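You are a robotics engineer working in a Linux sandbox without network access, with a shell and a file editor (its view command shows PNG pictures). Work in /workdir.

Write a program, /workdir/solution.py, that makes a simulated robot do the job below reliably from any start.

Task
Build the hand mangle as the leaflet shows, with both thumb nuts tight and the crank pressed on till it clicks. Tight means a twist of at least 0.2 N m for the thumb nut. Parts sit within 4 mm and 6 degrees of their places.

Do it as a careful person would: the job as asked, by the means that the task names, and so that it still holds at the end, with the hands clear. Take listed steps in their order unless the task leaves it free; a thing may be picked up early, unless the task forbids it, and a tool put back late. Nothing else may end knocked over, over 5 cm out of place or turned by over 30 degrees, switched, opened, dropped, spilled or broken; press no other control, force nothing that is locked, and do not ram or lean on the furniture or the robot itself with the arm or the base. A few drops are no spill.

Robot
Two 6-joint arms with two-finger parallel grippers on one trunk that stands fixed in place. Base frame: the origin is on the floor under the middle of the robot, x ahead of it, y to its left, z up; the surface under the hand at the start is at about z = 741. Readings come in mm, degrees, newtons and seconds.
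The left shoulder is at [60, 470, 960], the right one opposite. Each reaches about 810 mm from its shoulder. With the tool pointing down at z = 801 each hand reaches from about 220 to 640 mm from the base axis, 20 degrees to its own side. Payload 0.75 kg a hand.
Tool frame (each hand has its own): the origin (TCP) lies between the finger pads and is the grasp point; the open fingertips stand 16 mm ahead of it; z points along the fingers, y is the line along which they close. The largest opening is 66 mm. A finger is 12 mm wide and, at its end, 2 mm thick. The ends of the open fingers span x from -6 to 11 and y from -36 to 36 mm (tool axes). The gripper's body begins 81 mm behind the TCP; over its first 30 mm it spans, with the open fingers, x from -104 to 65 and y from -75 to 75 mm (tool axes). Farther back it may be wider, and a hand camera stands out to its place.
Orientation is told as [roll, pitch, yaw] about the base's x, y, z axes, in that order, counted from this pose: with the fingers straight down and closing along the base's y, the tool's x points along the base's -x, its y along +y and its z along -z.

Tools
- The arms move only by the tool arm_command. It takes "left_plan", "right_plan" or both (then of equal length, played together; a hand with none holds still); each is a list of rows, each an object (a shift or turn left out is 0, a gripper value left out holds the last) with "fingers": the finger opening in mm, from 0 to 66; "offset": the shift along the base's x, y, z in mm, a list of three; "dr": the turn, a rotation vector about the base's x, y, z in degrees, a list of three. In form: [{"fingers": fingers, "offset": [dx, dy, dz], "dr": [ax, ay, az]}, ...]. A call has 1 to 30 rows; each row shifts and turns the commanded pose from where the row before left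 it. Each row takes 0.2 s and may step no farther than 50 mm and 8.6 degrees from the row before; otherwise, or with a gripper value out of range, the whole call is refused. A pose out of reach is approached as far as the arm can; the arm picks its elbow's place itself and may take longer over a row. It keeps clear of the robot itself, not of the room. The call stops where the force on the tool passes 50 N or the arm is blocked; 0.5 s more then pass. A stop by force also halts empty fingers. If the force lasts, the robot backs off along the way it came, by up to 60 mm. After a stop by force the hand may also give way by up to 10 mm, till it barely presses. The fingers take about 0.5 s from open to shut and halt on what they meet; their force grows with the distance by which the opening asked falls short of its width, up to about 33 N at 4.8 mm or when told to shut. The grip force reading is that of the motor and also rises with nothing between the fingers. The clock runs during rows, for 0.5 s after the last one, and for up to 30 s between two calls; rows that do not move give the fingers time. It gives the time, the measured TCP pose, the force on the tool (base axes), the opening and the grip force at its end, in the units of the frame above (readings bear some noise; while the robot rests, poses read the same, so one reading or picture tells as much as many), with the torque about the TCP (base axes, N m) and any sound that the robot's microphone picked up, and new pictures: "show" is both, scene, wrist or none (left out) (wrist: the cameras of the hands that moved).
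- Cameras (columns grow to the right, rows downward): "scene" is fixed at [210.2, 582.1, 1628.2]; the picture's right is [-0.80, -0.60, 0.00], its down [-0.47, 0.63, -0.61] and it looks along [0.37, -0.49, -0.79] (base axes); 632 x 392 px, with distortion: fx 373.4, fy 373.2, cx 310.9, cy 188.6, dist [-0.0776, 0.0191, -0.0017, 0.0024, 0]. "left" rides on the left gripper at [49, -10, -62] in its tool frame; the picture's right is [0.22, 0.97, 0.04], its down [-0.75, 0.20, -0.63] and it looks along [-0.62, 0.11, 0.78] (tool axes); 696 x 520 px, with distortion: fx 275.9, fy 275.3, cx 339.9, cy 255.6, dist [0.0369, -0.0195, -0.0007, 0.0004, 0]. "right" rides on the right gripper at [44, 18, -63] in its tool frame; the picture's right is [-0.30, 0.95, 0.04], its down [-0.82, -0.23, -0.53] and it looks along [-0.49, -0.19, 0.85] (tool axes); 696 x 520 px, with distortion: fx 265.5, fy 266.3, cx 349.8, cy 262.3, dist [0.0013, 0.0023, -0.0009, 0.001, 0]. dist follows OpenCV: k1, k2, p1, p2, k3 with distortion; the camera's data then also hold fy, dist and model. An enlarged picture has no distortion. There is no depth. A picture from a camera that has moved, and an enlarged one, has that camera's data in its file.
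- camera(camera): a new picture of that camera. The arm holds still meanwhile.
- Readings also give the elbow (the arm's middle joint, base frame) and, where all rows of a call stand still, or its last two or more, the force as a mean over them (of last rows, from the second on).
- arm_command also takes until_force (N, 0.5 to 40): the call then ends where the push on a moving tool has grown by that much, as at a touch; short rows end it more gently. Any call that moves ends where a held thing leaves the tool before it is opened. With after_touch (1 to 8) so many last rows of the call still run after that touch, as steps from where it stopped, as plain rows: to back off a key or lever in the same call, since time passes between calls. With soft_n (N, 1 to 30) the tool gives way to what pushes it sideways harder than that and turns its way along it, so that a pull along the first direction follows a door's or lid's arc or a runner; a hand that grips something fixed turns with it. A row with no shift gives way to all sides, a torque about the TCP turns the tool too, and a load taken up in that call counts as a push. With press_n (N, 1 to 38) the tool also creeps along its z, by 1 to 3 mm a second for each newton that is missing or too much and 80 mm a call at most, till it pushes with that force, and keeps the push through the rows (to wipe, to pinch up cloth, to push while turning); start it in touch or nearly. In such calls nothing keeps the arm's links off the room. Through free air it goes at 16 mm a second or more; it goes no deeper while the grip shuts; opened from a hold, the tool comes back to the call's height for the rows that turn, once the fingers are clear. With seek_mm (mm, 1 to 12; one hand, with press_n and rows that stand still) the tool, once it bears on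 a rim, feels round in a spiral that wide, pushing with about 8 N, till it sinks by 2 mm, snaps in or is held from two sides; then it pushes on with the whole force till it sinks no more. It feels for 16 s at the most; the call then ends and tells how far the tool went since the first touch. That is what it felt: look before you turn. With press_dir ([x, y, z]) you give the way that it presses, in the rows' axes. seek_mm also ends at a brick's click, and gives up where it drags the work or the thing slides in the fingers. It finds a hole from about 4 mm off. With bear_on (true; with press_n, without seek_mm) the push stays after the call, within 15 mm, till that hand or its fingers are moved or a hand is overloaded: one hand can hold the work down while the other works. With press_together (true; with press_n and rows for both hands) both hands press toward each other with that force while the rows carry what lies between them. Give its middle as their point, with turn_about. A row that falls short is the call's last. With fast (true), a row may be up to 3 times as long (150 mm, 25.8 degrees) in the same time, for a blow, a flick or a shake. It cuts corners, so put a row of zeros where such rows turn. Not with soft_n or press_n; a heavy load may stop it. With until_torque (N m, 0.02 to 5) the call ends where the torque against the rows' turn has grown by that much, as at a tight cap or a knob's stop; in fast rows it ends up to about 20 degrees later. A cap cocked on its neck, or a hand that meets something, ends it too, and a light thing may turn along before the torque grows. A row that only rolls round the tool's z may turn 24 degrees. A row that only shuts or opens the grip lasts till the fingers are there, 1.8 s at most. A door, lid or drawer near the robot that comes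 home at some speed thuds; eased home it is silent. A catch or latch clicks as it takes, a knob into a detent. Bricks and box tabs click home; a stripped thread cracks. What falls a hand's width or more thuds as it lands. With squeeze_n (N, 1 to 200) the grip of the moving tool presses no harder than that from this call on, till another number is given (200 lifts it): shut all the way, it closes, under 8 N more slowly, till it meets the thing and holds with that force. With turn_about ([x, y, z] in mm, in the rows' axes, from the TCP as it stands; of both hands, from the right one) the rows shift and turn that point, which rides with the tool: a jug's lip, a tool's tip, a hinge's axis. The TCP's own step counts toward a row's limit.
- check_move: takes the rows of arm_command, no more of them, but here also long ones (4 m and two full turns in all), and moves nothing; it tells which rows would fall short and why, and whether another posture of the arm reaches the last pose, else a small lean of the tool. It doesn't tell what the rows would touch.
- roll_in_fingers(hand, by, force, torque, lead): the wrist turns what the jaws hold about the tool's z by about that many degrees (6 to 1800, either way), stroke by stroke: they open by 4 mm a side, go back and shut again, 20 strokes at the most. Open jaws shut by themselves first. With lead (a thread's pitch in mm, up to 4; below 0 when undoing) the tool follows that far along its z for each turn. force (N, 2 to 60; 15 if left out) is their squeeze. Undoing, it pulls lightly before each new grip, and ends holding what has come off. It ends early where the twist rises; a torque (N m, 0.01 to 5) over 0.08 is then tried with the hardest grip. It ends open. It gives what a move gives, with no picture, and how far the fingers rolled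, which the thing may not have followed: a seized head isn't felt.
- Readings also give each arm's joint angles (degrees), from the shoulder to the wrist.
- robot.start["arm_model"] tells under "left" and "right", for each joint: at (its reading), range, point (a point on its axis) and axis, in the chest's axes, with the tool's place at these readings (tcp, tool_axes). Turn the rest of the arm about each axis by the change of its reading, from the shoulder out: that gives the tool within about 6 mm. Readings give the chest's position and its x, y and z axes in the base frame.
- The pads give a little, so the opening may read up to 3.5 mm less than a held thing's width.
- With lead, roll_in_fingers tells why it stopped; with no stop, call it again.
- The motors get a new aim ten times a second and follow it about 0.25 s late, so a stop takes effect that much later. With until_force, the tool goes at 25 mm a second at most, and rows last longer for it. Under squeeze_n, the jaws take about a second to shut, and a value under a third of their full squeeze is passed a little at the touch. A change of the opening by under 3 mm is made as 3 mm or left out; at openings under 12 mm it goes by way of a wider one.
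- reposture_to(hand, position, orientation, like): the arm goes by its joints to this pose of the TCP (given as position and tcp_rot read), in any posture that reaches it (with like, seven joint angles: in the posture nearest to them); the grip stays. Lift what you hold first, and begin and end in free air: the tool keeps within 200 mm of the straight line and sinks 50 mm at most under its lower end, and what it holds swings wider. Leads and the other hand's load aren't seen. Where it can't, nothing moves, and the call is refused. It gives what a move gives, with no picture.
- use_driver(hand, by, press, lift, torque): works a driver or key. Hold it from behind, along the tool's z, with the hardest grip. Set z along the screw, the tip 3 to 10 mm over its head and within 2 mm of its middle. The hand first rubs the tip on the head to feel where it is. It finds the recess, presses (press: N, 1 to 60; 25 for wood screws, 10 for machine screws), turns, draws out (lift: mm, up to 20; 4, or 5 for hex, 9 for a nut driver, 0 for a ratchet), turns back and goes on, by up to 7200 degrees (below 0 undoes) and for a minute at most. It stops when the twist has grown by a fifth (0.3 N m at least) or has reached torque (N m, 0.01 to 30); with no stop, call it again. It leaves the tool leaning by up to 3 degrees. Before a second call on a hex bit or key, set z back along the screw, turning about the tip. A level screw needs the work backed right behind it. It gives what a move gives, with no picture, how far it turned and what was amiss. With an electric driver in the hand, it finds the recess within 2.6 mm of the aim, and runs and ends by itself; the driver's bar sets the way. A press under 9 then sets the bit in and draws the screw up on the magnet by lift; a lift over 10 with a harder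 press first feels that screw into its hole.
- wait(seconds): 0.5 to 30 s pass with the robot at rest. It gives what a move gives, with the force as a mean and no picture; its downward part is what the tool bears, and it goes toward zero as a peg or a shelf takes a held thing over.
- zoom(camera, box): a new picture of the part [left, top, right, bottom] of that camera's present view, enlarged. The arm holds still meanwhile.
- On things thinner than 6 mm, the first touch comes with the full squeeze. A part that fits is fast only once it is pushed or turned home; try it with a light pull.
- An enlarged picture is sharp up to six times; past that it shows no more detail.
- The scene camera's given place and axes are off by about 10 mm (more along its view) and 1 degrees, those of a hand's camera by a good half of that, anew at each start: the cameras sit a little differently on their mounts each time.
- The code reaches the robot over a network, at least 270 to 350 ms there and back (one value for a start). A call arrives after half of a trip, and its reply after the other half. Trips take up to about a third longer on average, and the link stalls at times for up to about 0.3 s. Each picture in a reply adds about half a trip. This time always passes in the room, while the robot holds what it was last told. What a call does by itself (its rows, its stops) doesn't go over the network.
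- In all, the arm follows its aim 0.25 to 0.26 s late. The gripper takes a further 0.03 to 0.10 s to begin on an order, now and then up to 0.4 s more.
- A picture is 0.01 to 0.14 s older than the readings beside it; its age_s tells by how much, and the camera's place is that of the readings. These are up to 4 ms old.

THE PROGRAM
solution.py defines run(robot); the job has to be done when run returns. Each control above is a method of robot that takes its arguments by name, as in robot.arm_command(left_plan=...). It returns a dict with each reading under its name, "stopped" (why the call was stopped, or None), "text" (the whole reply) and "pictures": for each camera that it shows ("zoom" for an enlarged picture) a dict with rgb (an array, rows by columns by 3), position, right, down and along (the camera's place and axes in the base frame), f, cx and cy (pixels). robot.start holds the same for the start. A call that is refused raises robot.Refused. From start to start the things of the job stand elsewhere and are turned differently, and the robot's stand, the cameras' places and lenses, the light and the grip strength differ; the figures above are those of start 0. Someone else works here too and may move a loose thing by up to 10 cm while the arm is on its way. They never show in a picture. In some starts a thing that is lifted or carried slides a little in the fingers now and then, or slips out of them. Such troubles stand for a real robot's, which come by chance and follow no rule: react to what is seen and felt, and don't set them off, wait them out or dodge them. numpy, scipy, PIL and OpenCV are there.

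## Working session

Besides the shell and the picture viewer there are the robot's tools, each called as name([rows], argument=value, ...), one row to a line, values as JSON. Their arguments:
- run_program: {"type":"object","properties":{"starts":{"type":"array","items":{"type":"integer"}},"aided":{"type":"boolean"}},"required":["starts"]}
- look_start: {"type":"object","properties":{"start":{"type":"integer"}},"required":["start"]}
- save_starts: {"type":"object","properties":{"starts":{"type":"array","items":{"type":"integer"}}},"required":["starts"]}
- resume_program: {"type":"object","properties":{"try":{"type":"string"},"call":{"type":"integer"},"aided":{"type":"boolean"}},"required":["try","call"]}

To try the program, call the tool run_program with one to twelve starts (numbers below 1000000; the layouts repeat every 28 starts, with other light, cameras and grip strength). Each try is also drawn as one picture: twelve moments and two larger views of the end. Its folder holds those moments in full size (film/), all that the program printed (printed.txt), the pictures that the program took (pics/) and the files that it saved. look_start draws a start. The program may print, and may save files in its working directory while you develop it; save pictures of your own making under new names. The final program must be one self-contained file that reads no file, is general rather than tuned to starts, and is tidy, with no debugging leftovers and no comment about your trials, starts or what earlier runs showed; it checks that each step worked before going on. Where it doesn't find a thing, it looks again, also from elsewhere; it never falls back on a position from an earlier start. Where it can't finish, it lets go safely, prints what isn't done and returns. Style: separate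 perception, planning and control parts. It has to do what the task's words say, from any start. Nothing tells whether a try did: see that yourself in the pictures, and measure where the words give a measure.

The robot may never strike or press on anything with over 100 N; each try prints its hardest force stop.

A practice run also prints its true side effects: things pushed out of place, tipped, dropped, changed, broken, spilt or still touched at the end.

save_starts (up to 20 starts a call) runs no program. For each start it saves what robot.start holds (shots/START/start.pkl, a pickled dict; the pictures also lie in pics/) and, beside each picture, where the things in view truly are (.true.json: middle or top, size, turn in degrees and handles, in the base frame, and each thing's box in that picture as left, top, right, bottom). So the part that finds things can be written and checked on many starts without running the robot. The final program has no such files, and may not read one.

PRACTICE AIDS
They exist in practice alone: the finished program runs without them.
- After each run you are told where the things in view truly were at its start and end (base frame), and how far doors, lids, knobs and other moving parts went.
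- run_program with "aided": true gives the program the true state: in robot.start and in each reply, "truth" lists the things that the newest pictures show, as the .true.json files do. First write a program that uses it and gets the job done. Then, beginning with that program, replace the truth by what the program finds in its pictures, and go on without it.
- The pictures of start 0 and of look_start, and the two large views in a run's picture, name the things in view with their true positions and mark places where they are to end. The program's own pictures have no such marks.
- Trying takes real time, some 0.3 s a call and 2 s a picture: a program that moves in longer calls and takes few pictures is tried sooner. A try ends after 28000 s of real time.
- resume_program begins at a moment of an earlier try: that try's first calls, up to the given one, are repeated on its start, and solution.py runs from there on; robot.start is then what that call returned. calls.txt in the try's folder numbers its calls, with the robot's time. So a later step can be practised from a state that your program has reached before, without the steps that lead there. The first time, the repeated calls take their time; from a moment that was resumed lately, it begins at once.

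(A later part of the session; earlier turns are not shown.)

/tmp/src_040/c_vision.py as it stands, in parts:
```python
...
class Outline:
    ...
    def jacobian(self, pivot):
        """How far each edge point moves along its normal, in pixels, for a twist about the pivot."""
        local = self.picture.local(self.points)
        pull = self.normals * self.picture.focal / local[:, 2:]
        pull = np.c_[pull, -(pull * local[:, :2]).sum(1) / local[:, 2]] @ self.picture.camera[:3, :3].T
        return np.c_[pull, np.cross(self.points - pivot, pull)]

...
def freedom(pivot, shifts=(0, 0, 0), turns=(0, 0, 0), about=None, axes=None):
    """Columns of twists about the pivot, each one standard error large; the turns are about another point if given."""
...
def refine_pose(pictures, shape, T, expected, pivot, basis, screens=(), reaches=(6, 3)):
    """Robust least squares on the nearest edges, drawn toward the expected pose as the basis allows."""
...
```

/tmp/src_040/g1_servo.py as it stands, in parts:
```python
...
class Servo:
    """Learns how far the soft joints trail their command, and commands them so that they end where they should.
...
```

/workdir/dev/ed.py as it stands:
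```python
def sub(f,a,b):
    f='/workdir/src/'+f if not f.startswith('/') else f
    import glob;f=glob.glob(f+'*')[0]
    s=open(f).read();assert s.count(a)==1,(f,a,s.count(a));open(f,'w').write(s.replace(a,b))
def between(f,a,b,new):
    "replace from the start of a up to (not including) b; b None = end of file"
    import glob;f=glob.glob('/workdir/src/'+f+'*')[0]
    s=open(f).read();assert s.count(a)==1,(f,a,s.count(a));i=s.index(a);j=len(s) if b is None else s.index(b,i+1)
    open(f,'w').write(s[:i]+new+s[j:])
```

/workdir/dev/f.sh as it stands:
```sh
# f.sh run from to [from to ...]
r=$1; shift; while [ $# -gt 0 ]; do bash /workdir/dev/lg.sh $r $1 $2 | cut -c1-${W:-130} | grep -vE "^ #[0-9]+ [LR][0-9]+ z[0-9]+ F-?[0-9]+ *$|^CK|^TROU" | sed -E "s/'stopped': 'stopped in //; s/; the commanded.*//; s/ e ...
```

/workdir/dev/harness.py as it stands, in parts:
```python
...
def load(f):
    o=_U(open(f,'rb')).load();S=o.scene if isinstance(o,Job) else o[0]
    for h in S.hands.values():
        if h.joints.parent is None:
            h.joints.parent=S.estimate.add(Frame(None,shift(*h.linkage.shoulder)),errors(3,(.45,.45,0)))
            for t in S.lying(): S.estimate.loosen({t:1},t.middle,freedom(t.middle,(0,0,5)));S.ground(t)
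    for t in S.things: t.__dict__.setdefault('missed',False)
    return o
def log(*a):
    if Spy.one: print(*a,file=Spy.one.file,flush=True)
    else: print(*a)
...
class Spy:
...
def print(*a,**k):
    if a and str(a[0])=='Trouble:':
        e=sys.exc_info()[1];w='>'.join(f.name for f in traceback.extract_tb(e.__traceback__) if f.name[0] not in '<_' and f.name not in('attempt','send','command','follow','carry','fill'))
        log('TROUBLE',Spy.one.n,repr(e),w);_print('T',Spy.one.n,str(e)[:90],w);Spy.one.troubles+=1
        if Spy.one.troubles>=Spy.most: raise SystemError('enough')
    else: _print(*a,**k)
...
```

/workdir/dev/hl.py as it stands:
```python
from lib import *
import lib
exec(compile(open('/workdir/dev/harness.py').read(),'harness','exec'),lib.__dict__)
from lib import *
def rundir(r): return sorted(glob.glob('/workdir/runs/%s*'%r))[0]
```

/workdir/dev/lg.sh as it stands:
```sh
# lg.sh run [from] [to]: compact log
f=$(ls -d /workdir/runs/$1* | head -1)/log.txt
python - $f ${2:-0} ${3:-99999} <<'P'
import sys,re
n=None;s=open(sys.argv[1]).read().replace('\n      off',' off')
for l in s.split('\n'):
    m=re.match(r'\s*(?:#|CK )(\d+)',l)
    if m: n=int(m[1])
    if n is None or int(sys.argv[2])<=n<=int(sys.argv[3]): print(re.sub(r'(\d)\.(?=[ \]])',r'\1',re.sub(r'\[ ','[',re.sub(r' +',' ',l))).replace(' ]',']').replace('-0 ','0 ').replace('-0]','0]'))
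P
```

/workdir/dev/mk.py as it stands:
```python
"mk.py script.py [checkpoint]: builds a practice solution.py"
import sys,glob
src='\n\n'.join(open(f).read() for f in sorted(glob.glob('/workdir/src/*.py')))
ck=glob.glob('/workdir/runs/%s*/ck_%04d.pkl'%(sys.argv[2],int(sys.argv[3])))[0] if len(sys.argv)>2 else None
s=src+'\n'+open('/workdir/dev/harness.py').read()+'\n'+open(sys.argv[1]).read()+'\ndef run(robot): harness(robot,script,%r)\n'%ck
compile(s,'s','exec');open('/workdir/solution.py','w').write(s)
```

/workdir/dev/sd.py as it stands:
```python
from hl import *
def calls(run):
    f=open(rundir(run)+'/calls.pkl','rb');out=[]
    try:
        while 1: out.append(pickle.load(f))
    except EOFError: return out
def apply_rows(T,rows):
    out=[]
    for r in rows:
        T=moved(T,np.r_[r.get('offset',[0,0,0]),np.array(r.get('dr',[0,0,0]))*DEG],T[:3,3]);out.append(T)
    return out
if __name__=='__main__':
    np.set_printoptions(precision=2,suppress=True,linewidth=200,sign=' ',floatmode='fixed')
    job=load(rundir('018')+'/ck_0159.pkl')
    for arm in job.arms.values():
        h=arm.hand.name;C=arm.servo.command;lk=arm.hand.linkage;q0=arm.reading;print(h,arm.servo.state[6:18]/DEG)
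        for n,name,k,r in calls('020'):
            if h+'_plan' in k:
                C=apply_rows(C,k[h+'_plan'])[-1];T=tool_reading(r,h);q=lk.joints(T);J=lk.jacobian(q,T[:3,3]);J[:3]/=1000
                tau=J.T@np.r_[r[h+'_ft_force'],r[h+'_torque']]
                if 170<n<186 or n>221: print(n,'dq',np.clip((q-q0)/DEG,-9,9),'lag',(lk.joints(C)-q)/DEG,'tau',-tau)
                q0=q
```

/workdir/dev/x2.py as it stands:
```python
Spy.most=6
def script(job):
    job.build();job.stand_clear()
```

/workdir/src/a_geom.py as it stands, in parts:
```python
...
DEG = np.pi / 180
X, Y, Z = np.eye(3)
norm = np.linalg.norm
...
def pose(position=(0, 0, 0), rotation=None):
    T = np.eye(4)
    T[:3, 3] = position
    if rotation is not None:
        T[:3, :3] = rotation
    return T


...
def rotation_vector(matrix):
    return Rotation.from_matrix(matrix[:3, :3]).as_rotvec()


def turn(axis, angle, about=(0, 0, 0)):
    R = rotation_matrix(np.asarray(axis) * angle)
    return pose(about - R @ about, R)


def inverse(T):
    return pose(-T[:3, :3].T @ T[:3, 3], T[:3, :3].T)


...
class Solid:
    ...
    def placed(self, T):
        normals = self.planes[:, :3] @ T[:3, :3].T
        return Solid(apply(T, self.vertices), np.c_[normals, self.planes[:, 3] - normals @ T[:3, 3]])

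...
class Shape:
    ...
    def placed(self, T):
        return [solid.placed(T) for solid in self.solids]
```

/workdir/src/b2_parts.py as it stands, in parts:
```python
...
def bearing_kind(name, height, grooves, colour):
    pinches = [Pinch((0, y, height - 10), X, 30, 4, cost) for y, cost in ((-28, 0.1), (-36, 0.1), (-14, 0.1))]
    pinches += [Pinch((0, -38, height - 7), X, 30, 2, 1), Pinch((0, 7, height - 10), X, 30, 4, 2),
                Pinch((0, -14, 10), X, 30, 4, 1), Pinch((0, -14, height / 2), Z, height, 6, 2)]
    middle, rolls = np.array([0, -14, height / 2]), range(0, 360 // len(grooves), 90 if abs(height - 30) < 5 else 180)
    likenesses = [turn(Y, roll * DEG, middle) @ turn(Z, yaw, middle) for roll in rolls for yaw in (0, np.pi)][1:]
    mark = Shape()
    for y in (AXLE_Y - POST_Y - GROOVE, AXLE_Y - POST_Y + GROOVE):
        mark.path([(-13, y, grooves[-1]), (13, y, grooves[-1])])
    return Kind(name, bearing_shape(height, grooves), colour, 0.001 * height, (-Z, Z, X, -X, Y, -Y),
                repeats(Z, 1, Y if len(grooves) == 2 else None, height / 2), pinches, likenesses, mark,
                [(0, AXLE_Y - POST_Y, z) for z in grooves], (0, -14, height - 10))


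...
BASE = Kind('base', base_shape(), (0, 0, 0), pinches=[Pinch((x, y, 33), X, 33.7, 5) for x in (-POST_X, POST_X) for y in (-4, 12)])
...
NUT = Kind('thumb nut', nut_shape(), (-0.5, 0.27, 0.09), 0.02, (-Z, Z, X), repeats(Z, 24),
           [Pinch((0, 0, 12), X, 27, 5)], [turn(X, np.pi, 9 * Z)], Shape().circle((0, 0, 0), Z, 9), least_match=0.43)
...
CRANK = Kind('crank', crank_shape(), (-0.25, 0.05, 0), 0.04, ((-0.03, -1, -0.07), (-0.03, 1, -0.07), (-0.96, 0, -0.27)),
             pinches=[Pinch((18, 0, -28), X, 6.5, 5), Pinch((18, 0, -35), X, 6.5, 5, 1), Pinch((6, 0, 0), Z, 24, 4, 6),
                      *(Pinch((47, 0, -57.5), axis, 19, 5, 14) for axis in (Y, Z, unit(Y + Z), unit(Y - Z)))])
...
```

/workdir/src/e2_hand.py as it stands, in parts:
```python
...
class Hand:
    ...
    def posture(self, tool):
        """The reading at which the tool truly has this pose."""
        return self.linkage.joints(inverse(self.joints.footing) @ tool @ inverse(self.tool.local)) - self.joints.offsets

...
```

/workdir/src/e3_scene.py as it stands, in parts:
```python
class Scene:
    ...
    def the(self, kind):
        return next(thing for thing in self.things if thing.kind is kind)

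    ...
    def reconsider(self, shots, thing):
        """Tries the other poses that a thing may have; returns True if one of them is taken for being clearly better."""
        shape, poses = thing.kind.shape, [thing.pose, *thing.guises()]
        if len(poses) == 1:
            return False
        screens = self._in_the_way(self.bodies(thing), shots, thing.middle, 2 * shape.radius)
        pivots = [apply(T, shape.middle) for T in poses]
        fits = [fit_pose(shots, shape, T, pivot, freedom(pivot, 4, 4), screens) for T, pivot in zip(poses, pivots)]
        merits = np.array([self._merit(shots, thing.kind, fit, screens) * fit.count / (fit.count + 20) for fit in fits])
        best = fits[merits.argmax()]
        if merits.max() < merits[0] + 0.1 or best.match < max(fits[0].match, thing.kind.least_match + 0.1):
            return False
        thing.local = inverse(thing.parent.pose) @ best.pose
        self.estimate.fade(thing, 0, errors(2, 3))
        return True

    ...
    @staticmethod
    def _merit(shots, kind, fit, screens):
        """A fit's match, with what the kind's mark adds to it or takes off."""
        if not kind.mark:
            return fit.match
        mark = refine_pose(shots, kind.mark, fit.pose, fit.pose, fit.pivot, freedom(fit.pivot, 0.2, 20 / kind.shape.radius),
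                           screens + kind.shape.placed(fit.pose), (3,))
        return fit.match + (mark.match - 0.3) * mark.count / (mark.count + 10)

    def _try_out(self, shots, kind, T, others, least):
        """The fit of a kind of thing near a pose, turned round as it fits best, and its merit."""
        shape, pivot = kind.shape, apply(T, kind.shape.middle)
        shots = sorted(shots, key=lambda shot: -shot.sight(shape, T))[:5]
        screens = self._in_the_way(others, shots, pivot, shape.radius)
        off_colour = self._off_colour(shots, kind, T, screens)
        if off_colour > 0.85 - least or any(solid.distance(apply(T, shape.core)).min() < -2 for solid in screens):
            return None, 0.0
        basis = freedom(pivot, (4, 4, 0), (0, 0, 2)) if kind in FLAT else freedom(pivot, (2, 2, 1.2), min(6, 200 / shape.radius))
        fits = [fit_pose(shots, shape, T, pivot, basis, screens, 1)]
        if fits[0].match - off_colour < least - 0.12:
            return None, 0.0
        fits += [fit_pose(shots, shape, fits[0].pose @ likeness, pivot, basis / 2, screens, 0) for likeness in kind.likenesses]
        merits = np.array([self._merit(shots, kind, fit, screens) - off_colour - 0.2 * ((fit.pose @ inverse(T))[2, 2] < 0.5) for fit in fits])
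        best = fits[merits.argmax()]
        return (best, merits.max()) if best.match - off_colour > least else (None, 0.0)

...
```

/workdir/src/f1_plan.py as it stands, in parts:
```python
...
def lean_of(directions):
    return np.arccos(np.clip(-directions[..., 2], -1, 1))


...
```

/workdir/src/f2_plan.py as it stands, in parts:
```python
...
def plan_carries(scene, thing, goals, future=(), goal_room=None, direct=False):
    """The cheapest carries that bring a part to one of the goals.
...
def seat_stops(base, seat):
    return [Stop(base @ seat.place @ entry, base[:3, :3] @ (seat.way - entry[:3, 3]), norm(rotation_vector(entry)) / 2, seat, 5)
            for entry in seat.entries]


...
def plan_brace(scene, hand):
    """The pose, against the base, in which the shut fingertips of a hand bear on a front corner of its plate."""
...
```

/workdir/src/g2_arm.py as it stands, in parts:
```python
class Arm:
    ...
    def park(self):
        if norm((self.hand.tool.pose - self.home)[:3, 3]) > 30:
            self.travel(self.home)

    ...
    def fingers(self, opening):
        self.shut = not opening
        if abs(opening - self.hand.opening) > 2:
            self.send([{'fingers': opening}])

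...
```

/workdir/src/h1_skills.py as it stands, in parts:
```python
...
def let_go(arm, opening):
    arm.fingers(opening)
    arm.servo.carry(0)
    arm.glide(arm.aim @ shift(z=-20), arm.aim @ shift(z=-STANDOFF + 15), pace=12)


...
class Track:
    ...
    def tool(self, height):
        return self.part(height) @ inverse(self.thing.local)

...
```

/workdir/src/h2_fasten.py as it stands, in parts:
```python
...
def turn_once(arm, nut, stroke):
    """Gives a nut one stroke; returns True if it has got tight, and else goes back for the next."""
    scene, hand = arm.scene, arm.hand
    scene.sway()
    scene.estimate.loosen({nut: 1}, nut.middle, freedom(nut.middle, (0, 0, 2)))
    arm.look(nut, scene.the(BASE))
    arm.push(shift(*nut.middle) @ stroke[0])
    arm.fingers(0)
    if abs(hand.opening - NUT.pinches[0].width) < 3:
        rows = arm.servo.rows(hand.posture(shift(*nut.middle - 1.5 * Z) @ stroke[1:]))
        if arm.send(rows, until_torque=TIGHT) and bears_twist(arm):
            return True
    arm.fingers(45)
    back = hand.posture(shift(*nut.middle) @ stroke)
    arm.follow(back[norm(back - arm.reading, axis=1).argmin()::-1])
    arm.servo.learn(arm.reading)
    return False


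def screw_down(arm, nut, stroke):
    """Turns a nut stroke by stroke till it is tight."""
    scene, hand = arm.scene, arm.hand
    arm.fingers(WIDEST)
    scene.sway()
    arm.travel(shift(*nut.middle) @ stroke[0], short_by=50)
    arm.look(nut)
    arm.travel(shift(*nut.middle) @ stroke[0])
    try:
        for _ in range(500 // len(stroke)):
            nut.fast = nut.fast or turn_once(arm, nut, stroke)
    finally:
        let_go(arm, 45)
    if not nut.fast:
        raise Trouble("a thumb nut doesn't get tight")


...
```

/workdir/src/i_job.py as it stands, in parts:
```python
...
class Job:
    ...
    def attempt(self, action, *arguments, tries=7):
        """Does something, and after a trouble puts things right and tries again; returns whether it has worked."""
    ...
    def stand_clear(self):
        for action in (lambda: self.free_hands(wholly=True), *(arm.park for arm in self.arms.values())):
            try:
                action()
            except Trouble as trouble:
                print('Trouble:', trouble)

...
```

View /workdir/m.png

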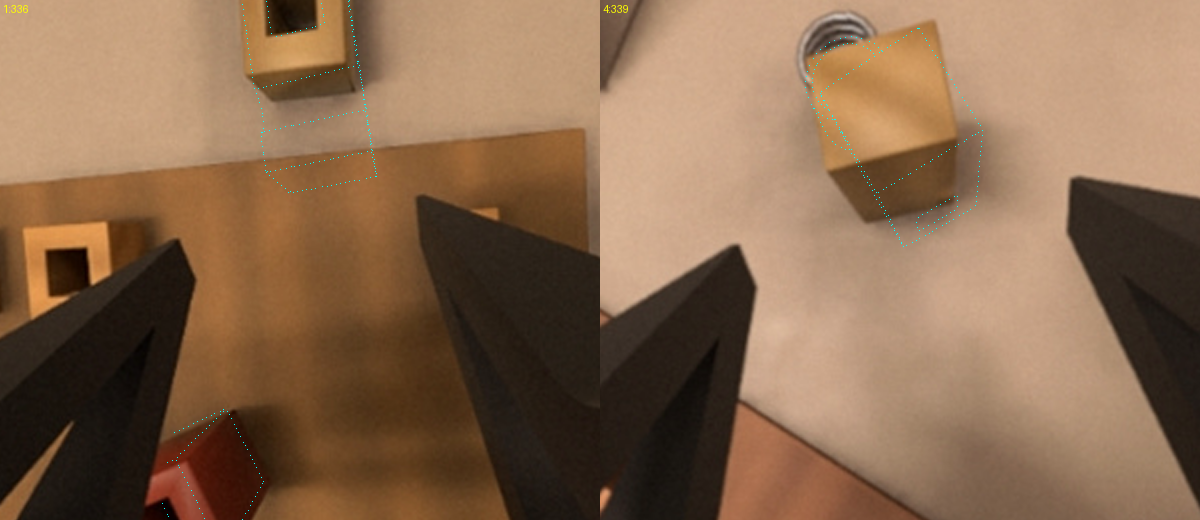

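```bash
cd /workdir/dev; python - <<'E'
from ed import *
between('e3',"    def _merit(shots","    def _try_out",'''    def _merits(shots, kind, fits, screens):
        """The matches of rival fits; among the best ones, the kind's mark adds or takes off."""
        merits = np.array([fit.match for fit in fits])
        for number in np.flatnonzero(merits > merits.max() - 0.15) if kind.mark else ():
            T, pivot = fits[number].pose, fits[number].pivot
            mark = refine_pose(shots, kind.mark, T, T, pivot, freedom(pivot, 0.2, 20 / kind.shape.radius), screens + kind.shape.placed(T), (3,))
            merits[number] += (mark.match - 0.3) * mark.count / (mark.count + 10)
        return merits

''')
sub('e3',"np.array([self._merit(shots, thing.kind, fit, screens) * fit.count / (fit.count + 20) for fit in fits])","self._merits(shots, thing.kind, fits, screens) * [fit.count / (fit.count + 20) for fit in fits]")
sub('e3',"np.array([self._merit(shots, kind, fit, screens) - off_colour - 0.2 * ((fit.pose @ inverse(T))[2, 2] < 0.5) for fit in fits])","self._merits(shots, kind, fits, screens) - off_colour - [0.2 * ((fit.pose @ inverse(T))[2, 2] < 0.5) for fit in fits]")
sub('b2',"for roll in rolls for yaw in (0, np.pi)][1:]\n","for roll in rolls for yaw in (0, np.pi)][1:] + [turn(Z, np.pi)]\n")
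E
for s in 0 5 7 13 1; do echo -n "$s: "; grep "^CK" ../runs/041_start$s/log.txt | awk '{printf "%s:%s ",$2,$3}' | cut -c1-420; echo; done; cat > x3.py <<'E'
Spy.most=4
def script(job):
    job.lost=False
    for a in job.arms.values():
        if min(norm(t.middle-a.hand.tool.pose[:3,3]) for t in job.scene.things if t.kind is NUT)<30: let_go(a,45)
    job.steps=job.steps[-2:]
    for step in job.steps:
        job.attempt(job.fill,step[0])
        if step[0].kind is CRANK: job.attempt(job.hang,step[0],tries=2)
    job.stand_clear()
E
python - <<'E'
from hl import *
import re,time
for s in (0,5,13):
    d=rundir('041_start%d'%s);n=re.findall(r'^CK (\d+) crank',open(d+'/log.txt').read(),re.M)[0];job=load(d+'/ck_%04d.pkl'%int(n));S=job.scene;B=S.the(BASE).pose
    t=time.time();h=plan_brace(S,S.hands['left']);print(s,n,B[:2,3],h[:3,2],'%.1fs'%(time.time()-t))
    H=S.hands['left'];q=H.posture(B@h);J=H.linkage.jacobian(q,(B@h)[:3,3])[:3];print('  yield',J@(Servo.GIVE*(-22*Z@J))/1000,'torques',-22*Z@J/1000)
    cr=S.the(CRANK);print('  tilt',cr.tilt/DEG,[(c.hand.name,c.pinch.point,int(lean_of((c.goal@c.grip)[:3,2])/DEG),rotation_vector(inverse(B)@c.goal)/DEG) for c in plan_carries(S,cr,seat_stops(B,job.steps[-2][0]))])
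E
```

```text
0: 0:survey 36:make_room 36:red 52:shelf 90:pan 116:post 147:post 174:beech 190:beech 225:beech 257:long 280:red 308:red 339:short 366:black 393:black 430:spring 447:spring 479:spring 507:bar 534:washer 559:washer 585:nut 619:nut 647:tighten 719:tighten 800:crank 826:hang 840:survey 877:hang 880:survey 916:hang 919:survey 955:hang 958:survey 994:shelf 1021:end 

5: 0:survey 36:make_room 36:black 52:shelf 90:pan 115:post 154:post 179:beech 195:beech 226:beech 242:beech 271:long 294:red 311:red 345:red 379:short 402:black 433:black 463:spring 479:spring 508:spring 534:bar 560:washer 578:washer 604:washer 633:nut 649:nut 678:nut 706:tighten 772:tighten 880:crank 927:hang 927:hang 927:hang 927:hang 927:shelf 942:survey 963:shelf 979:end 

7: 0:survey 36:make_room 36:beech 52:nut 69:nut 87:shelf 127:pan 151:post 191:post 218:beech 253:beech 271:beech 304:long 331:long 342:red 360:red 390:red 446:short 469:black 486:black 534:black 568:spring 584:spring 612:spring 642:bar 701:bar 737:washer 754:washer 783:washer 809:nut 838:nut 865:tighten 916:tighten 975:tighten 1095:crank 1097:survey 1134:crank 1192:crank 1195:end 

13: 0:survey 36:make_room 36:nut 53:shelf 93:pan 122:post 165:post 194:beech 210:beech 245:beech 276:long 304:long 319:long 338:red 354:red 384:red 440:short 463:black 480:black 509:black 519:survey 556:black 591:spring 618:spring 646:bar 693:washer 710:washer 738:washer 767:nut 794:nut 821:tighten 887:tighten 1013:crank 1015:survey 1052:crank 1081:hang 1120:shelf 1146:end 

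1: 0:survey 36:make_room 36:beech 41:survey 77:make_room 77:beech 93:black 111:shelf 149:pan 166:pan 202:post 214:survey 231:post 262:post 297:beech 332:beech 336:survey 373:beech 376:survey 412:beech 428:beech 459:long 470:survey 507:long 530:red 547:red 577:red 608:short 632:black 663:black 698:spring 703:end 

0 800 [438.6   9.7] [ 0.1  0.6 -0.8] 0.2s
  yield [-22.4  23.5 -50.3] torques [ 0.  10.2  5.4 -1.3 -1.4 -0.3]
  tilt 13.653149233444712 [('right', (18, 0, -28), 82, array([180.,  -0.,   0.]))]
5 880 [447.7  46.3] [-0.1  0.6 -0.8] 0.2s
  yield [-23.3  20.5 -47.4] torques [ 0.  10.   5.2 -1.3 -1.   0. ]
  tilt 11.576080830287937 [('right', (47, 0, -57.5), 24, array([66. , 68.1, 75.2])), ('right', (18, 0, -28), 74, array([180.,  -0.,  -0.]))]
13 1013 [461.2  57.6] [-0.1  0.6 -0.8] 0.2s
  yield [-24.1  19.9 -48.2] torques [ 0.  10.2  5.4 -1.2 -0.9  0.1]
  tilt 0.9205170430203008 [('right', (18, 0, -28), 67, array([150.,  -0.,   0.]))]
```

```bash
cd /workdir/dev; cat fake.py | head -60 | cut -c1-220; (timeout 500 python fake.py 5 >a.txt 2>&1 & timeout 500 python fake.py 8 >b.txt 2>&1; wait); tail -n 4 a.txt b.txt | cut -c1-400
```

```text
"offline smoke test with an ideal robot and blank pictures"
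from hl import *
import st
class Fake:
    Refused=ValueError
    def __init__(s,start):
        s.start=start;s.T={h:tool_reading(start,h) for h in('left','right')};s.w={h:66 for h in s.T};s.t=0;s.M={h:inverse(s.T[h])@camera_reading(start['pictures'][h]) for h in s.T}
    def cur(s,h):
        a=[a for a in s.job.arms.values() if a.hand.name==h][0];return a.hand.linkage.tool(a.servo.aim)
    def arm_command(s,**k):
        r=dict(stopped='torque' if 'until_torque' in k else None,text='',heard='snap');s.t+=1+.2*max(len(v) for a,v in k.items() if 'plan' in a);r['time_s']=s.t
        for h in s.T:
            for row in k.get(h+'_plan',[]):
                if 'fingers' in row: s.w[h]=row['fingers'] or s.width
            T=s.cur(h);r.update({h+'_position':T[:3,3],h+'_tcp_rot':Rotation.from_matrix(T[:3,:3]@DOWNWARD).as_euler('xyz',degrees=True),h+'_gripper_width':s.w[h],h+'_ft_force':[0,0,0],h+'_torque':[0,0,1]})
        return r
    def camera(s,camera):
        C=s.cur(camera)@s.M[camera];return dict(pictures={camera:dict(s.start['pictures'][camera],position=C[:3,3],right=C[:3,0],down=C[:3,1],along=C[:3,2])})
def fake_job(k):
    os.makedirs('/tmp/fake',exist_ok=True);S=st.undump(f'/workdir/dev/scene_{k}.pkl');os.chdir('/tmp/fake')
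    for t in S.things: t.holder=None;t.fast=False;t.lift=30 if t.kind is POST else 15
    F=Fake(survey_data(k)['start']);job=Job(Spy(F));job.scene=S;job.arms={};job.arms.update({h:Arm(Spy.one,S,h,job.arms.values()) for h in S.hands.values()});F.job=job;job.lost=False
    for a in job.arms.values(): a.reading=a.hand.posture(a.home);a.hand.follow(a.reading);a.servo.restart(a.reading);a.hand.pinch=None
    return job
Scene.observe=lambda *a:[]
@patch(None,'grip')
def _(old,arm,t,c): Spy.one.robot.width=c.pinch.width;old(arm,t,c)
@patch(None,'screw_down')
def _(old,*a): Spy.one.robot.width=27;old(*a)
@patch(Job,'attempt')
def _(old,job,action,*a,**k):
    try: action(*a)
    except Trouble as e:
        th=dict(job.pairs()).get(a[0]) if a else None
        print('  ',e,[f.name for f in traceback.extract_tb(e.__traceback__) if f.name[0] not in '<_'],*((th.pose[:3,3].round(),'held' if th.holder else '') if th else ()))
        if th:
            save(job,'/tmp/fake/fail_%s_%s.pkl'%(job.k,short(th)))
            if th.holder: th.holder.held=None;th.holder=None
            th.parent=job.scene.the(BASE);th.local=a[0].place;th.seat=a[0]
    return True
if __name__=='__main__':
    lib.checkpoint=lambda *a:0
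    for k in sys.argv[1:]:
        job=fake_job(int(k));job.k=k;t=time.process_time();job.build();os.system('cp log.txt log%s.txt'%k)
        print(k,'calls',Spy.one.n,'time %d cpu %d'%(Spy.one.t,time.process_time()-t),'picks',open('log.txt').read().count('PICK'),[l.strip() for l in open('log.txt') if 'SLIDE' in l],list(job.undone()),flush=True)
==> a.txt <==
   a pose is out of reach of the right arm ['tighten', 'screw_down', 'let_go', 'glide', 'push', 'line']
5 calls 771 time 1126 cpu 156 picks 28 ['SLIDE [ 484.9 -147.4 -108. ] [ 364.9  -87.4 -100. ]'] []

==> b.txt <==
   a pose is out of reach of the left arm ['tighten', 'screw_down', 'let_go', 'glide', 'push', 'line']
8 calls 680 time 977 cpu 125 picks 24 ['SLIDE [ 484.9 -147.4 -108. ] [ 364.9  -87.4 -100. ]'] []
```

```bash
cd /workdir/dev; python - <<'E'
from ed import *
sub('h2',"        let_go(arm, 45)\n","        arm.fingers(45)\n        arm.park()\n")
E
echo "Spy.most=8
def script(job):
    job.build();job.stand_clear()" > x2.py; python mk.py x2.py; rm -rf ../runs/0[0-3]*/pics ../runs/0[0-3]*/look_*
```

```text
(no output)
```

run_program(starts=[3,4,6,8], aided=true)

```text
start 3: the program ran to its end; ended at 1840 s after 975 calls; force stops 0; side effects: none; picture: runs/042_start3/film.png
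truly, at the start (base frame, mm): mangle base middle [547.0, -62.0, 782.0], turned -91.0 degrees; drip pan middle [351.0, 16.0, 744.0], turned -46.0 degrees; feed shelf middle [364.0, 205.0, 747.0], turned 171.0 degrees; top bar middle [431.0, 256.0, 747.0], turned 170.0 degrees; long axle roller middle [450.0, 328.0, 762.0], turned 89.0 degrees; short axle roller middle [453.0, 403.0, 762.0], turned 89.0 degrees; square post middle [645.0, -261.0, 837.0], turned -92.0 degrees; beech bearing middle [720.0, -464.0, 754.0], turned 112.0 degrees; red bearing middle [580.0, -315.0, 762.0], turned 78.0 degrees; black bearing middle [419.0, -138.0, 745.0], turned 7.0 degrees; pressure spring middle [518.0, -392.0, 754.0], turned 43.0 degrees; thick washer middle [456.0, -413.0, 750.0], turned -82.0 degrees; square post middle [652.0, -326.0, 837.0], turned -75.0 degrees; beech bearing middle [331.0, -329.0, 750.0], turned -166.0 degrees; red bearing middle [351.0, -126.0, 756.0], turned 177.0 degrees; black bearing middle [474.0, -337.0, 751.0], turned -143.0 degrees
truly, at the end (base frame, mm): mangle base middle [427.0, -15.0, 782.0], turned -91.0 degrees; drip pan middle [433.0, -13.0, 759.0], turned 89.0 degrees; feed shelf middle [377.0, -14.0, 825.0], turned 88.0 degrees; top bar middle [461.0, -15.0, 914.0], turned -91.0 degrees; long axle roller middle [432.0, -26.0, 811.0], turned -1.0 degrees; short axle roller middle [433.0, -13.0, 856.0], turned -1.0 degrees; beech bearing middle [443.0, -132.0, 795.0], turned -91.0 degrees; red bearing middle [444.0, -131.0, 834.0], turned -91.0 degrees; black bearing middle [448.0, 103.0, 868.0], turned -92.0 degrees; pressure spring middle [459.0, -132.0, 893.0], turned -43.0 degrees; thick washer middle [462.0, 103.0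, 923.0], turned 122.0 degrees; square post middle [458.0, -132.0, 844.0], turned -91.0 degrees; beech bearing middle [448.0, 103.0, 795.0], turned -93.0 degrees; red bearing middle [448.0, 103.0, 834.0], turned -93.0 degrees; black bearing middle [445.0, -131.0, 868.0], turned -93.0 degrees; pressure spring middle [463.0, 103.0, 893.0], turned -16.0 degrees
T 224 the left camera doesn't show the beech bearing in its place pick>reach_for>close_in>look
[]
calls 975 time 1839.4 cpu 208 MB 375

start 4: the program ran to its end; ended at 2174 s after 1142 calls; force stops 0; side effects: mangle crank is still touched; picture: runs/042_start4/film.png
truly, at the start (base frame, mm): mangle base middle [513.0, -31.0, 789.0], turned -100.0 degrees; drip pan middle [558.0, 193.0, 757.0], turned 167.0 degrees; feed shelf middle [391.0, 196.0, 754.0], turned -179.0 degrees; top bar middle [479.0, 263.0, 754.0], turned -175.0 degrees; long axle roller middle [487.0, 332.0, 769.0], turned 90.0 degrees; short axle roller middle [488.0, 407.0, 769.0], turned 90.0 degrees; square post middle [594.0, -250.0, 844.0], turned 98.0 degrees; beech bearing middle [496.0, -558.0, 757.0], turned -103.0 degrees; red bearing middle [519.0, -327.0, 769.0], turned 76.0 degrees; black bearing middle [404.0, -518.0, 752.0], turned 32.0 degrees; pressure spring middle [349.0, -321.0, 761.0], turned 35.0 degrees; thick washer middle [386.0, -373.0, 757.0], turned -95.0 degrees; square post middle [593.0, -315.0, 844.0], turned 89.0 degrees; beech bearing middle [763.0, -413.0, 757.0], turned 56.0 degrees; red bearing middle [327.0, -128.0, 763.0], turned -130.0 degrees; black bearing middle [278.0, -241.0, 752.0], turned 169.0 degrees
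truly, at the end (base frame, mm): mangle base middle [416.0, -11.0, 789.0], turned -96.0 degrees; drip pan middle [421.0, -13.0, 763.0], turned 84.0 degrees; feed shelf middle [391.0, 196.0, 754.0], turned -179.0 degrees; top bar middle [451.0, -14.0, 921.0], turned 85.0 degrees; long axle roller middle [422.0, -23.0, 818.0], turned 175.0 degrees; short axle roller middle [423.0, -11.0, 863.0], turned -5.0 degrees; square post middle [461.0, 103.0, 851.0], turned 174.0 degrees; beech bearing middle [425.0, -129.0, 802.0], turned -95.0 degrees; red bearing middle [425.0, -129.0, 841.0], turned -96.0 degrees; black bearing middle [425.0, -129.0, 875.0], turned -96.0 degrees; pressure spring middle [461.0, 102.0, 900.0], turned 157.0 degrees; thick washer middle [461.0, 104.0, 930.0], turned 138.0 degrees; beech bearing middle [447.0, 104.0, 802.0], turned -97.0 degrees; red bearing middle [447.0, 104.0, 841.0], turned -97.0 degrees; black bearing middle [447.0, 104.0, 875.0], turned -97.0 degrees; pressure spring middle [439.0, -130.0, 900.0], turned 68.0 degrees
T 67 stopped in row 11 (left hand): the held thing left the tool; the commanded pose is now the make_room>slide_base>push_together
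T 124 stopped in row 12 (left hand): the held thing left the tool; the commanded pose is now the make_room>slide_base>push_together
T 302 the left camera doesn't show the beech bearing in its place pick>reach_for>close_in>look
T 710 a pose is out of reach of the left arm put>push>line
T 760 stopped in row 4 (right hand): the held thing left the tool; the commanded pose is now the pick>glide>push
T 1126 a pose is out of reach of the right arm hang>swing>push>line
T 1134 a pose is out of reach of the right arm hang>swing>push>line
T 1142 a pose is out of reach of the right arm hang>swing>push>line
SystemError('enough') [('harness', 3227), ('script', 3237), ('build', 3065), ('attempt', 3052), ('print', 3201)] if Spy.one.troubles>=Spy.most: raise SystemError('enough')
["a black bearing isn't in its place", "a thumb nut isn't in its place", "a feed shelf isn't in its place"]
calls 1142 time 2174.2 cpu 249 MB 376

start 6: the program ran to its end; ended at 2192 s after 1074 calls; force stops 1, the hardest at 50 N; side effects: none; picture: runs/042_start6/film.png
truly, at the start (base frame, mm): mangle base middle [513.0, 15.0, 789.0], turned -99.0 degrees; drip pan middle [554.0, 240.0, 757.0], turned -178.0 degrees; feed shelf middle [311.0, 158.0, 752.0], turned -75.0 degrees; top bar middle [469.0, 317.0, 754.0], turned 180.0 degrees; long axle roller middle [461.0, 451.0, 769.0], turned 92.0 degrees; short axle roller middle [462.0, 376.0, 769.0], turned 92.0 degrees; square post middle [622.0, -194.0, 844.0], turned -168.0 degrees; beech bearing middle [476.0, -498.0, 757.0], turned 80.0 degrees; red bearing middle [541.0, -279.0, 769.0], turned -112.0 degrees; black bearing middle [432.0, -273.0, 758.0], turned -80.0 degrees; pressure spring middle [483.0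, -319.0, 761.0], turned -160.0 degrees; thick washer middle [424.0, -334.0, 757.0], turned -87.0 degrees; square post middle [626.0, -259.0, 844.0], turned -6.0 degrees; beech bearing middle [607.0, -481.0, 757.0], turned -68.0 degrees; red bearing middle [595.0, -356.0, 769.0], turned 45.0 degrees; black bearing middle [330.0, -186.0, 758.0], turned -138.0 degrees
truly, at the end (base frame, mm): mangle base middle [422.0, 46.0, 789.0], turned -98.0 degrees; drip pan middle [427.0, 45.0, 763.0], turned 83.0 degrees; feed shelf middle [373.0, 52.0, 832.0], turned 82.0 degrees; top bar middle [455.0, 41.0, 921.0], turned 83.0 degrees; long axle roller middle [427.0, 34.0, 818.0], turned -7.0 degrees; short axle roller middle [428.0, 45.0, 863.0], turned 173.0 degrees; beech bearing middle [426.0, -73.0, 802.0], turned -97.0 degrees; red bearing middle [457.0, 160.0, 841.0], turned -100.0 degrees; black bearing middle [426.0, -72.0, 875.0], turned -98.0 degrees; pressure spring middle [440.0, -75.0, 900.0], turned 48.0 degrees; beech bearing middle [457.0, 160.0, 802.0], turned -100.0 degrees; red bearing middle [426.0, -72.0, 841.0], turned -97.0 degrees; black bearing middle [457.0, 160.0, 875.0], turned -99.0 degrees; thick washer middle [441.0, -74.0, 930.0], turned 171.0 degrees; thumb nut middle [471.0, 158.0, 941.0], turned -6.0 degrees; thumb nut middle [441.0, -74.0, 941.0], turned 121.0 degrees
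T 237 the right camera doesn't show the beech bearing in its place pick>reach_for>close_in>look
T 633 the fingers are held up on their way round the washer pick>reach_for>close_in
T 766 a pose is out of reach of the right arm put>leave>let_go>glide>push>line
T 982 stopped in row 7 (right hand): the force on the tool passed its limit at 50 N (the reading survey>tour>park>travel
[]
calls 1074 time 2191.8 cpu 305 MB 340

start 8: the program ran to its end; ended at 2355 s after 1325 calls; force stops 1, the hardest at 50 N; side effects: none; picture: runs/042_start8/film.png
truly, at the start (base frame, mm): mangle base middle [482.0, -149.0, 779.0], turned -108.0 degrees; drip pan middle [589.0, 72.0, 747.0], turned 170.0 degrees; feed shelf middle [396.0, 74.0, 744.0], turned -45.0 degrees; top bar middle [517.0, 152.0, 744.0], turned 173.0 degrees; long axle roller middle [557.0, 296.0, 759.0], turned 80.0 degrees; short axle roller middle [543.0, 222.0, 759.0], turned 80.0 degrees; square post middle [552.0, -390.0, 834.0], turned 70.0 degrees; beech bearing middle [455.0, -344.0, 753.0], turned 96.0 degrees; red bearing middle [434.0, -420.0, 759.0], turned -112.0 degrees; black bearing middle [214.0, -464.0, 748.0], turned 158.0 degrees; pressure spring middle [348.0, -483.0, 751.0], turned -5.0 degrees; thick washer middle [314.0, -442.0, 747.0], turned -116.0 degrees; square post middle [529.0, -451.0, 834.0], turned 70.0 degrees; beech bearing middle [522.0, -612.0, 751.0], turned 132.0 degrees; red bearing middle [606.0, -148.0, 753.0], turned -36.0 degrees; black bearing middle [322.0, -609.0, 742.0], turned 159.0 degrees
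truly, at the end (base frame, mm): mangle base middle [382.0, -95.0, 779.0], turned -94.0 degrees; drip pan middle [388.0, -97.0, 753.0], turned 86.0 degrees; feed shelf middle [332.0, -91.0, 822.0], turned 86.0 degrees; top bar middle [416.0, -97.0, 911.0], turned 86.0 degrees; long axle roller middle [387.0, -107.0, 808.0], turned -4.0 degrees; short axle roller middle [388.0, -95.0, 853.0], turned -4.0 degrees; beech bearing middle [410.0, 21.0, 792.0], turned -98.0 degrees; red bearing middle [393.0, -214.0, 831.0], turned -94.0 degrees; black bearing middle [410.0, 21.0, 865.0], turned -97.0 degrees; pressure spring middle [408.0, -214.0, 890.0], turned 58.0 degrees; square post middle [407.0, -214.0, 841.0], turned 176.0 degrees; beech bearing middle [393.0, -214.0, 792.0], turned -94.0 degrees; red bearing middle [410.0, 21.0, 831.0], turned -98.0 degrees; black bearing middle [393.0, -212.0, 865.0], turned -96.0 degrees; pressure spring middle [424.0, 19.0, 890.0], turned -17.0 degrees; thick washer middle [407.0, -215.0, 920.0], turned -167.0 degrees
T 161 the drip pan doesn't go into its place put
T 206 the drip pan doesn't go into its place put
T 249 the drip pan doesn't go into its place put
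T 603 the red bearing doesn't go into its place put
T 840 the top bar doesn't go into its place put
T 845 stopped in row 2 (left hand): the force on the tool passed its limit at 50 N (the readings put>bring_over>travel
T 1286 the crank doesn't hang down hang
[]
calls 1325 time 2354.9 cpu 247 MB 387
```

```bash
cd /workdir/dev; ls ../runs/042_start4 | grep -v "look_\|ck_" | tr '\n' ' '; W=140 bash f.sh 042_start4 700 716 1098 1134
```

```text
calls.pkl calls.txt film film.png log.txt pics printed.txt solution.py survey_0036.pkl survey_0339.pkl survey_0353.pkl survey_0799.pkl survey_0805.pkl  #700 L5 z797 F-8 off 0.6,-0.5,0.1
 #701 bar* 92/322 d0.6,1.7 | shelf 85/123
PUT bar left pinch (25, 0, 7) skew [0 0] lean 30/29 from [472.9 268.6 777.5] to [447.6 -8.3 912.1] seat t1289
 #704 base 78/285 | bar* 84/325
 #706 base 88/82 d1.5,0.1 | bar* 94/325 | post 85/142 d1.6,0.4 | short 65/27 | spring 63/108 d1.5,0.3
 #708 base 75>76/142 d1.6,0.1 | bar* 93/325
 #709 L6 z975 F-3 offR -1.1,-0.0,-3.0
 #710 base 78/154 | bar* 86/320 d2.3,3.8 | spring 69/48
 miss 7.9 h -1.5 -0.9,-1.1,0.1 r3.3
 #711 base 79/179 | bar* 87/319 | spring 68/47
PUT bar left pinch (25, 0, 7) skew [0 0] lean 28/25 from [447.4 -9.8 945.9] to [426 490 739.7] table t1306
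 #713 bar* 82/321
 #714 L5 z753 F11 off 1.7,-0.3,3.2
 arrived True h -0.8 [1.7 -0.5 -0.8 -0.1 -0.1 -0.3]
 #716 L1 z756 F-5 w41.4 

 #1099 base 54>61/62 | crank* 78/338 | long 76/53 | short 59/94 | red 74/179 d1.4,0.7 | beech 80/59 | black 71/309 | spring 61/76
 #1100 L1 z1087 F2 w0.0 
 #1102 base 70>71/308 d0.8,0.1 | long 69/29 d1.1,0.6 | shelf 89/124 | red 81/154 d0.7,1.9 | black 91/109 d4.1,6.3 | beech 84/138 
 #1103 L12 z764 F11 off 0.5,-1.8,3.4
 #1104 L20 z763 F26 {'press_n': 18.500266407440144, 'press_dir': [-0.36891677667237494, 0.39591911637535987, -0.8409212003381883], 'bear_on'
 #1105 base 56>70/63 d6.1,1.9 | crank* 78/338 | long 23/57 | short 25/93 | red 67/194 d1.0,0.2 | beech 77/55 d0.9,0.1 | black 64/314 d0.5,0.
 #1106 R6 z849 F3 offR 0.8,0.3,-0.7
 #1107 crank* 77/338 | long 70/38 d3.0,0.6 | short 53/137 d1.0,0.2 | red 58/167 | beech 74/45 | black 73/351 | spring 62/77
 miss 1.6 h 2.5 1.6,-0.1,-0.1
 #1108 R5 z849 F3 offR -0.2,-0.6,0.2
 #1109 base 47/64 | crank* 77>78/338 | long 77/43 | short 51/132 | red 66/118 | beech 76/46 | black 72/351 | spring 62/77
 miss 1.3 h 4.7 -0.7,0.1,0.5
 #1110 R2 z850 F1 off 0.2,0.1,1.0
 #1111 R3 z850 F5 off 2.0,-8.6,-1.2 r1.6
 #1112 R2 z850 F-2 {'press_n': 12, 'seek_mm': 4, 'press_dir': [0.1010760044135087, 0.9948787068404613, -2.6908648161713114e-06]} {'stopped':
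 #1113 L1 z767 F26 w10.4 
 #1114 L6 z791 F-5 off -7.9,13.3,-19.8 r3.1
 arrived True h 6.1 [6.2 3.1 -0.1 -0.6 -2.1 -2.3]
 #1116 R1 z850 F0 w12.9 
 #1117 R6 z881 F-6 off 0.2,-1.8,0.6
 #1118 base 42/211 | crank 80/310 d5.4,2.8 | long 54/144 d1.8,0.2 | short 69/281 d2.1,0.5 | bar 79/142 d2.5,0.5 | red 59/105 | beech 59/41 |
 seated [-2.8 -1.8 1.5 178.4 2.6 -0.9]
SWING right (47, 0, -57.5) 178 by -119
 #1120 R1 z880 F-4 w32.8 
 #1122 base 54/262 d1.8,0.4 | crank 69>70/306 d2.1,0.5 | black 67/63
 #1123 R4 z883 F3 off 0.6,0.1,0.7
 #1124 base 68/248 | crank 65>63/412 | long 45/34 | short 61/33 | bar 52/41 d1.1,0.3 | red 47/138 | beech 70/173 | black 70/71 | spring 58/5
 #1125 R5 z881 F3 off 0.5,-0.0,-0.2
 #1126 R1 z881 F3 w17.4 
 #1127 R1 z881 F4 w31.4 
 #1128 R6 z884 F-6 off 2.2,-0.4,1.0
SWING right (47, 0, -57.5) 178 by -119
 #1130 base 58/271 d1.0,0.2 | crank 70>71/314 d0.9,0.3 | long 53/25 | red 57/111 | black 73/77
 #1131 R4 z883 F4 off -1.0,0.1,0.9
 #1132 base 68/251 | crank 62/406 | long 46/35 | short 57/34 | bar 52/40 | red 53/145 | beech 68/172 | black 70/82 | spring 51/47
 #1133 R5 z882 F4 off -0.3,1.6,0.5
 #1134 R1 z881 F6 w17.4 
```

```bash
cd /workdir/dev; W=140 bash f.sh 042_start6 628 640 764 772 972 984; python - <<'E'
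from sd import *
for s in (3,4,6,8):
    C=list(calls('042_start%d'%s))
    for i,(n,name,k,r) in enumerate(C):
        if k.get('bear_on'):
            b=lambda R:next(((x['centre'][:2],x['yaw']) for _,_,_,r in R for x in r.get('truth') or [] if r.get('pictures') and 'base' in x['name']),None)
            print(s,n,r['left_ft_force'],b(C[i::-1]),b(C[i:]),end=' ')
        if k.get('seek_mm'): print(k['press_n'],r.get('heard'),b(C[i:]))
E
```

```text
 #629 washer 63>68/116 d1.1,1.7 | nut 61/54
 #630 R3 z786 F3 off 0.2,0.5,0.5
 #631 washer 64>69/153 | washer 62/152 d1.6,4.2
 #632 R5 z770 F25 off -2.4,8.8,5.0 r2.6
 #633 R6 z814 F-6 off -0.4,-0.6,-0.3
PICK washer right pinch (0, 0, 2) skew [0 0] lean 47/52 from [425.6 -338.4 754.8] to [486.8 141.5 929.6] seat t1187
 #635 washer 66>69/121 | nut 61/70
 #636 R4 z785 F4 off -0.6,-0.8,-0.9
 #637 washer 63>68/159 d2.0,0.5 | washer 62/159
 #638 R5 z763 F4 off 0.3,0.2,-0.7
 #639 R1 z763 F4 w24.2 
 #640 R4 z797 F-5 off -0.8,-0.2,0.4

 #764 nut* 63>64/172 d0.2,1.6 | short 73/73 | bar 91/119 | black 88/95 | washer 84/34
 arrived True h 2.7 [-0.5 2.5 2.7 0 2 0]
 arrived True h 2.7 [-0.5 2.5 2.7 0 2 0]
 #766 R1 z961 F0 w31.7 
 #768 L1 z1102 F1 w66.0 
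 #770 base 87/102 d2.5,0.2 | nut 62>68/89 d0.9,0.9 | bar 78/83 | washer 66/60
 #772 base 88/135 d1.1,0.1 | nut 60/171 d1.5,0.9 | short 83/94 | bar 83/152 d1.1,0.2 | black 71/67 d1.0,0.9 | washer 81/73 d1.2,1.3

 #972 crank* 73>74/286 | short 72/46 | red 90/134 | black 67/192 | spring 59/34
 miss 8.3 h -7.5 -8.0,0.6,1.9 r1.7
 #973 R4 z844 F4 off -3.4,-1.3,1.0
 #974 R2 z844 F7 {'heard': 'snap'} off -0.3,-8.2,0.8 r1.4
 #975 L1 z775 F27 w11.5 
 #976 L6 z792 F-7 off -11.4,13.6,-26.3 r3.7
 arrived True h -7.8 [-7.8 -4.6 1.8 0.2 0.1 0.4]
 #978 R1 z848 F-6 w13.9 
 #979 R6 z859 F-13 off 3.5,1.6,-3.8 r0.8
 #980 base 27/78 | crank 20>25/336 | crank 67/247 d0.8,1.0 | long 21/65 | short 25/236 | red 20/151 | black 26/277 | spring 40/62 d2.5,0.6 |
 seated [-14.3 -1.7 -2.9 -143.5 1.8 -4]
 #982 R26 z893 F0 {row 7 (right hand): the force on the tool passed its limit at 50 N (the readings are from after th
 #984 R1 z1088 F-1 w65.5 

3 900 [-7.1, 4.6, 26.2] ([426.0, -15.0], -92.0) ([426.0, -15.0], -92.0) 12 None ([426.0, -15.0], -92.0)
16 snap ([426.0, -15.0], -92.0)
4 1104 [-6.1, 3.4, 25.9] ([416.0, -11.0], -96.0) ([416.0, -11.0], -96.0) 12 snap ([416.0, -11.0], -96.0)
6 951 [-15.4, 14.6, 37.3] ([434.0, 34.0], -96.0) ([436.0, 32.0], -96.0) 12 None ([436.0, 32.0], -96.0)
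16 None ([437.0, 32.0], -96.0)
8 1207 [-6.6, 9.3, 25.7] ([374.0, -91.0], -94.0) ([378.0, -97.0], -96.0) 12 None ([378.0, -97.0], -96.0)
16 None ([379.0, -97.0], -95.0)
21 snap ([382.0, -95.0], -94.0)
```

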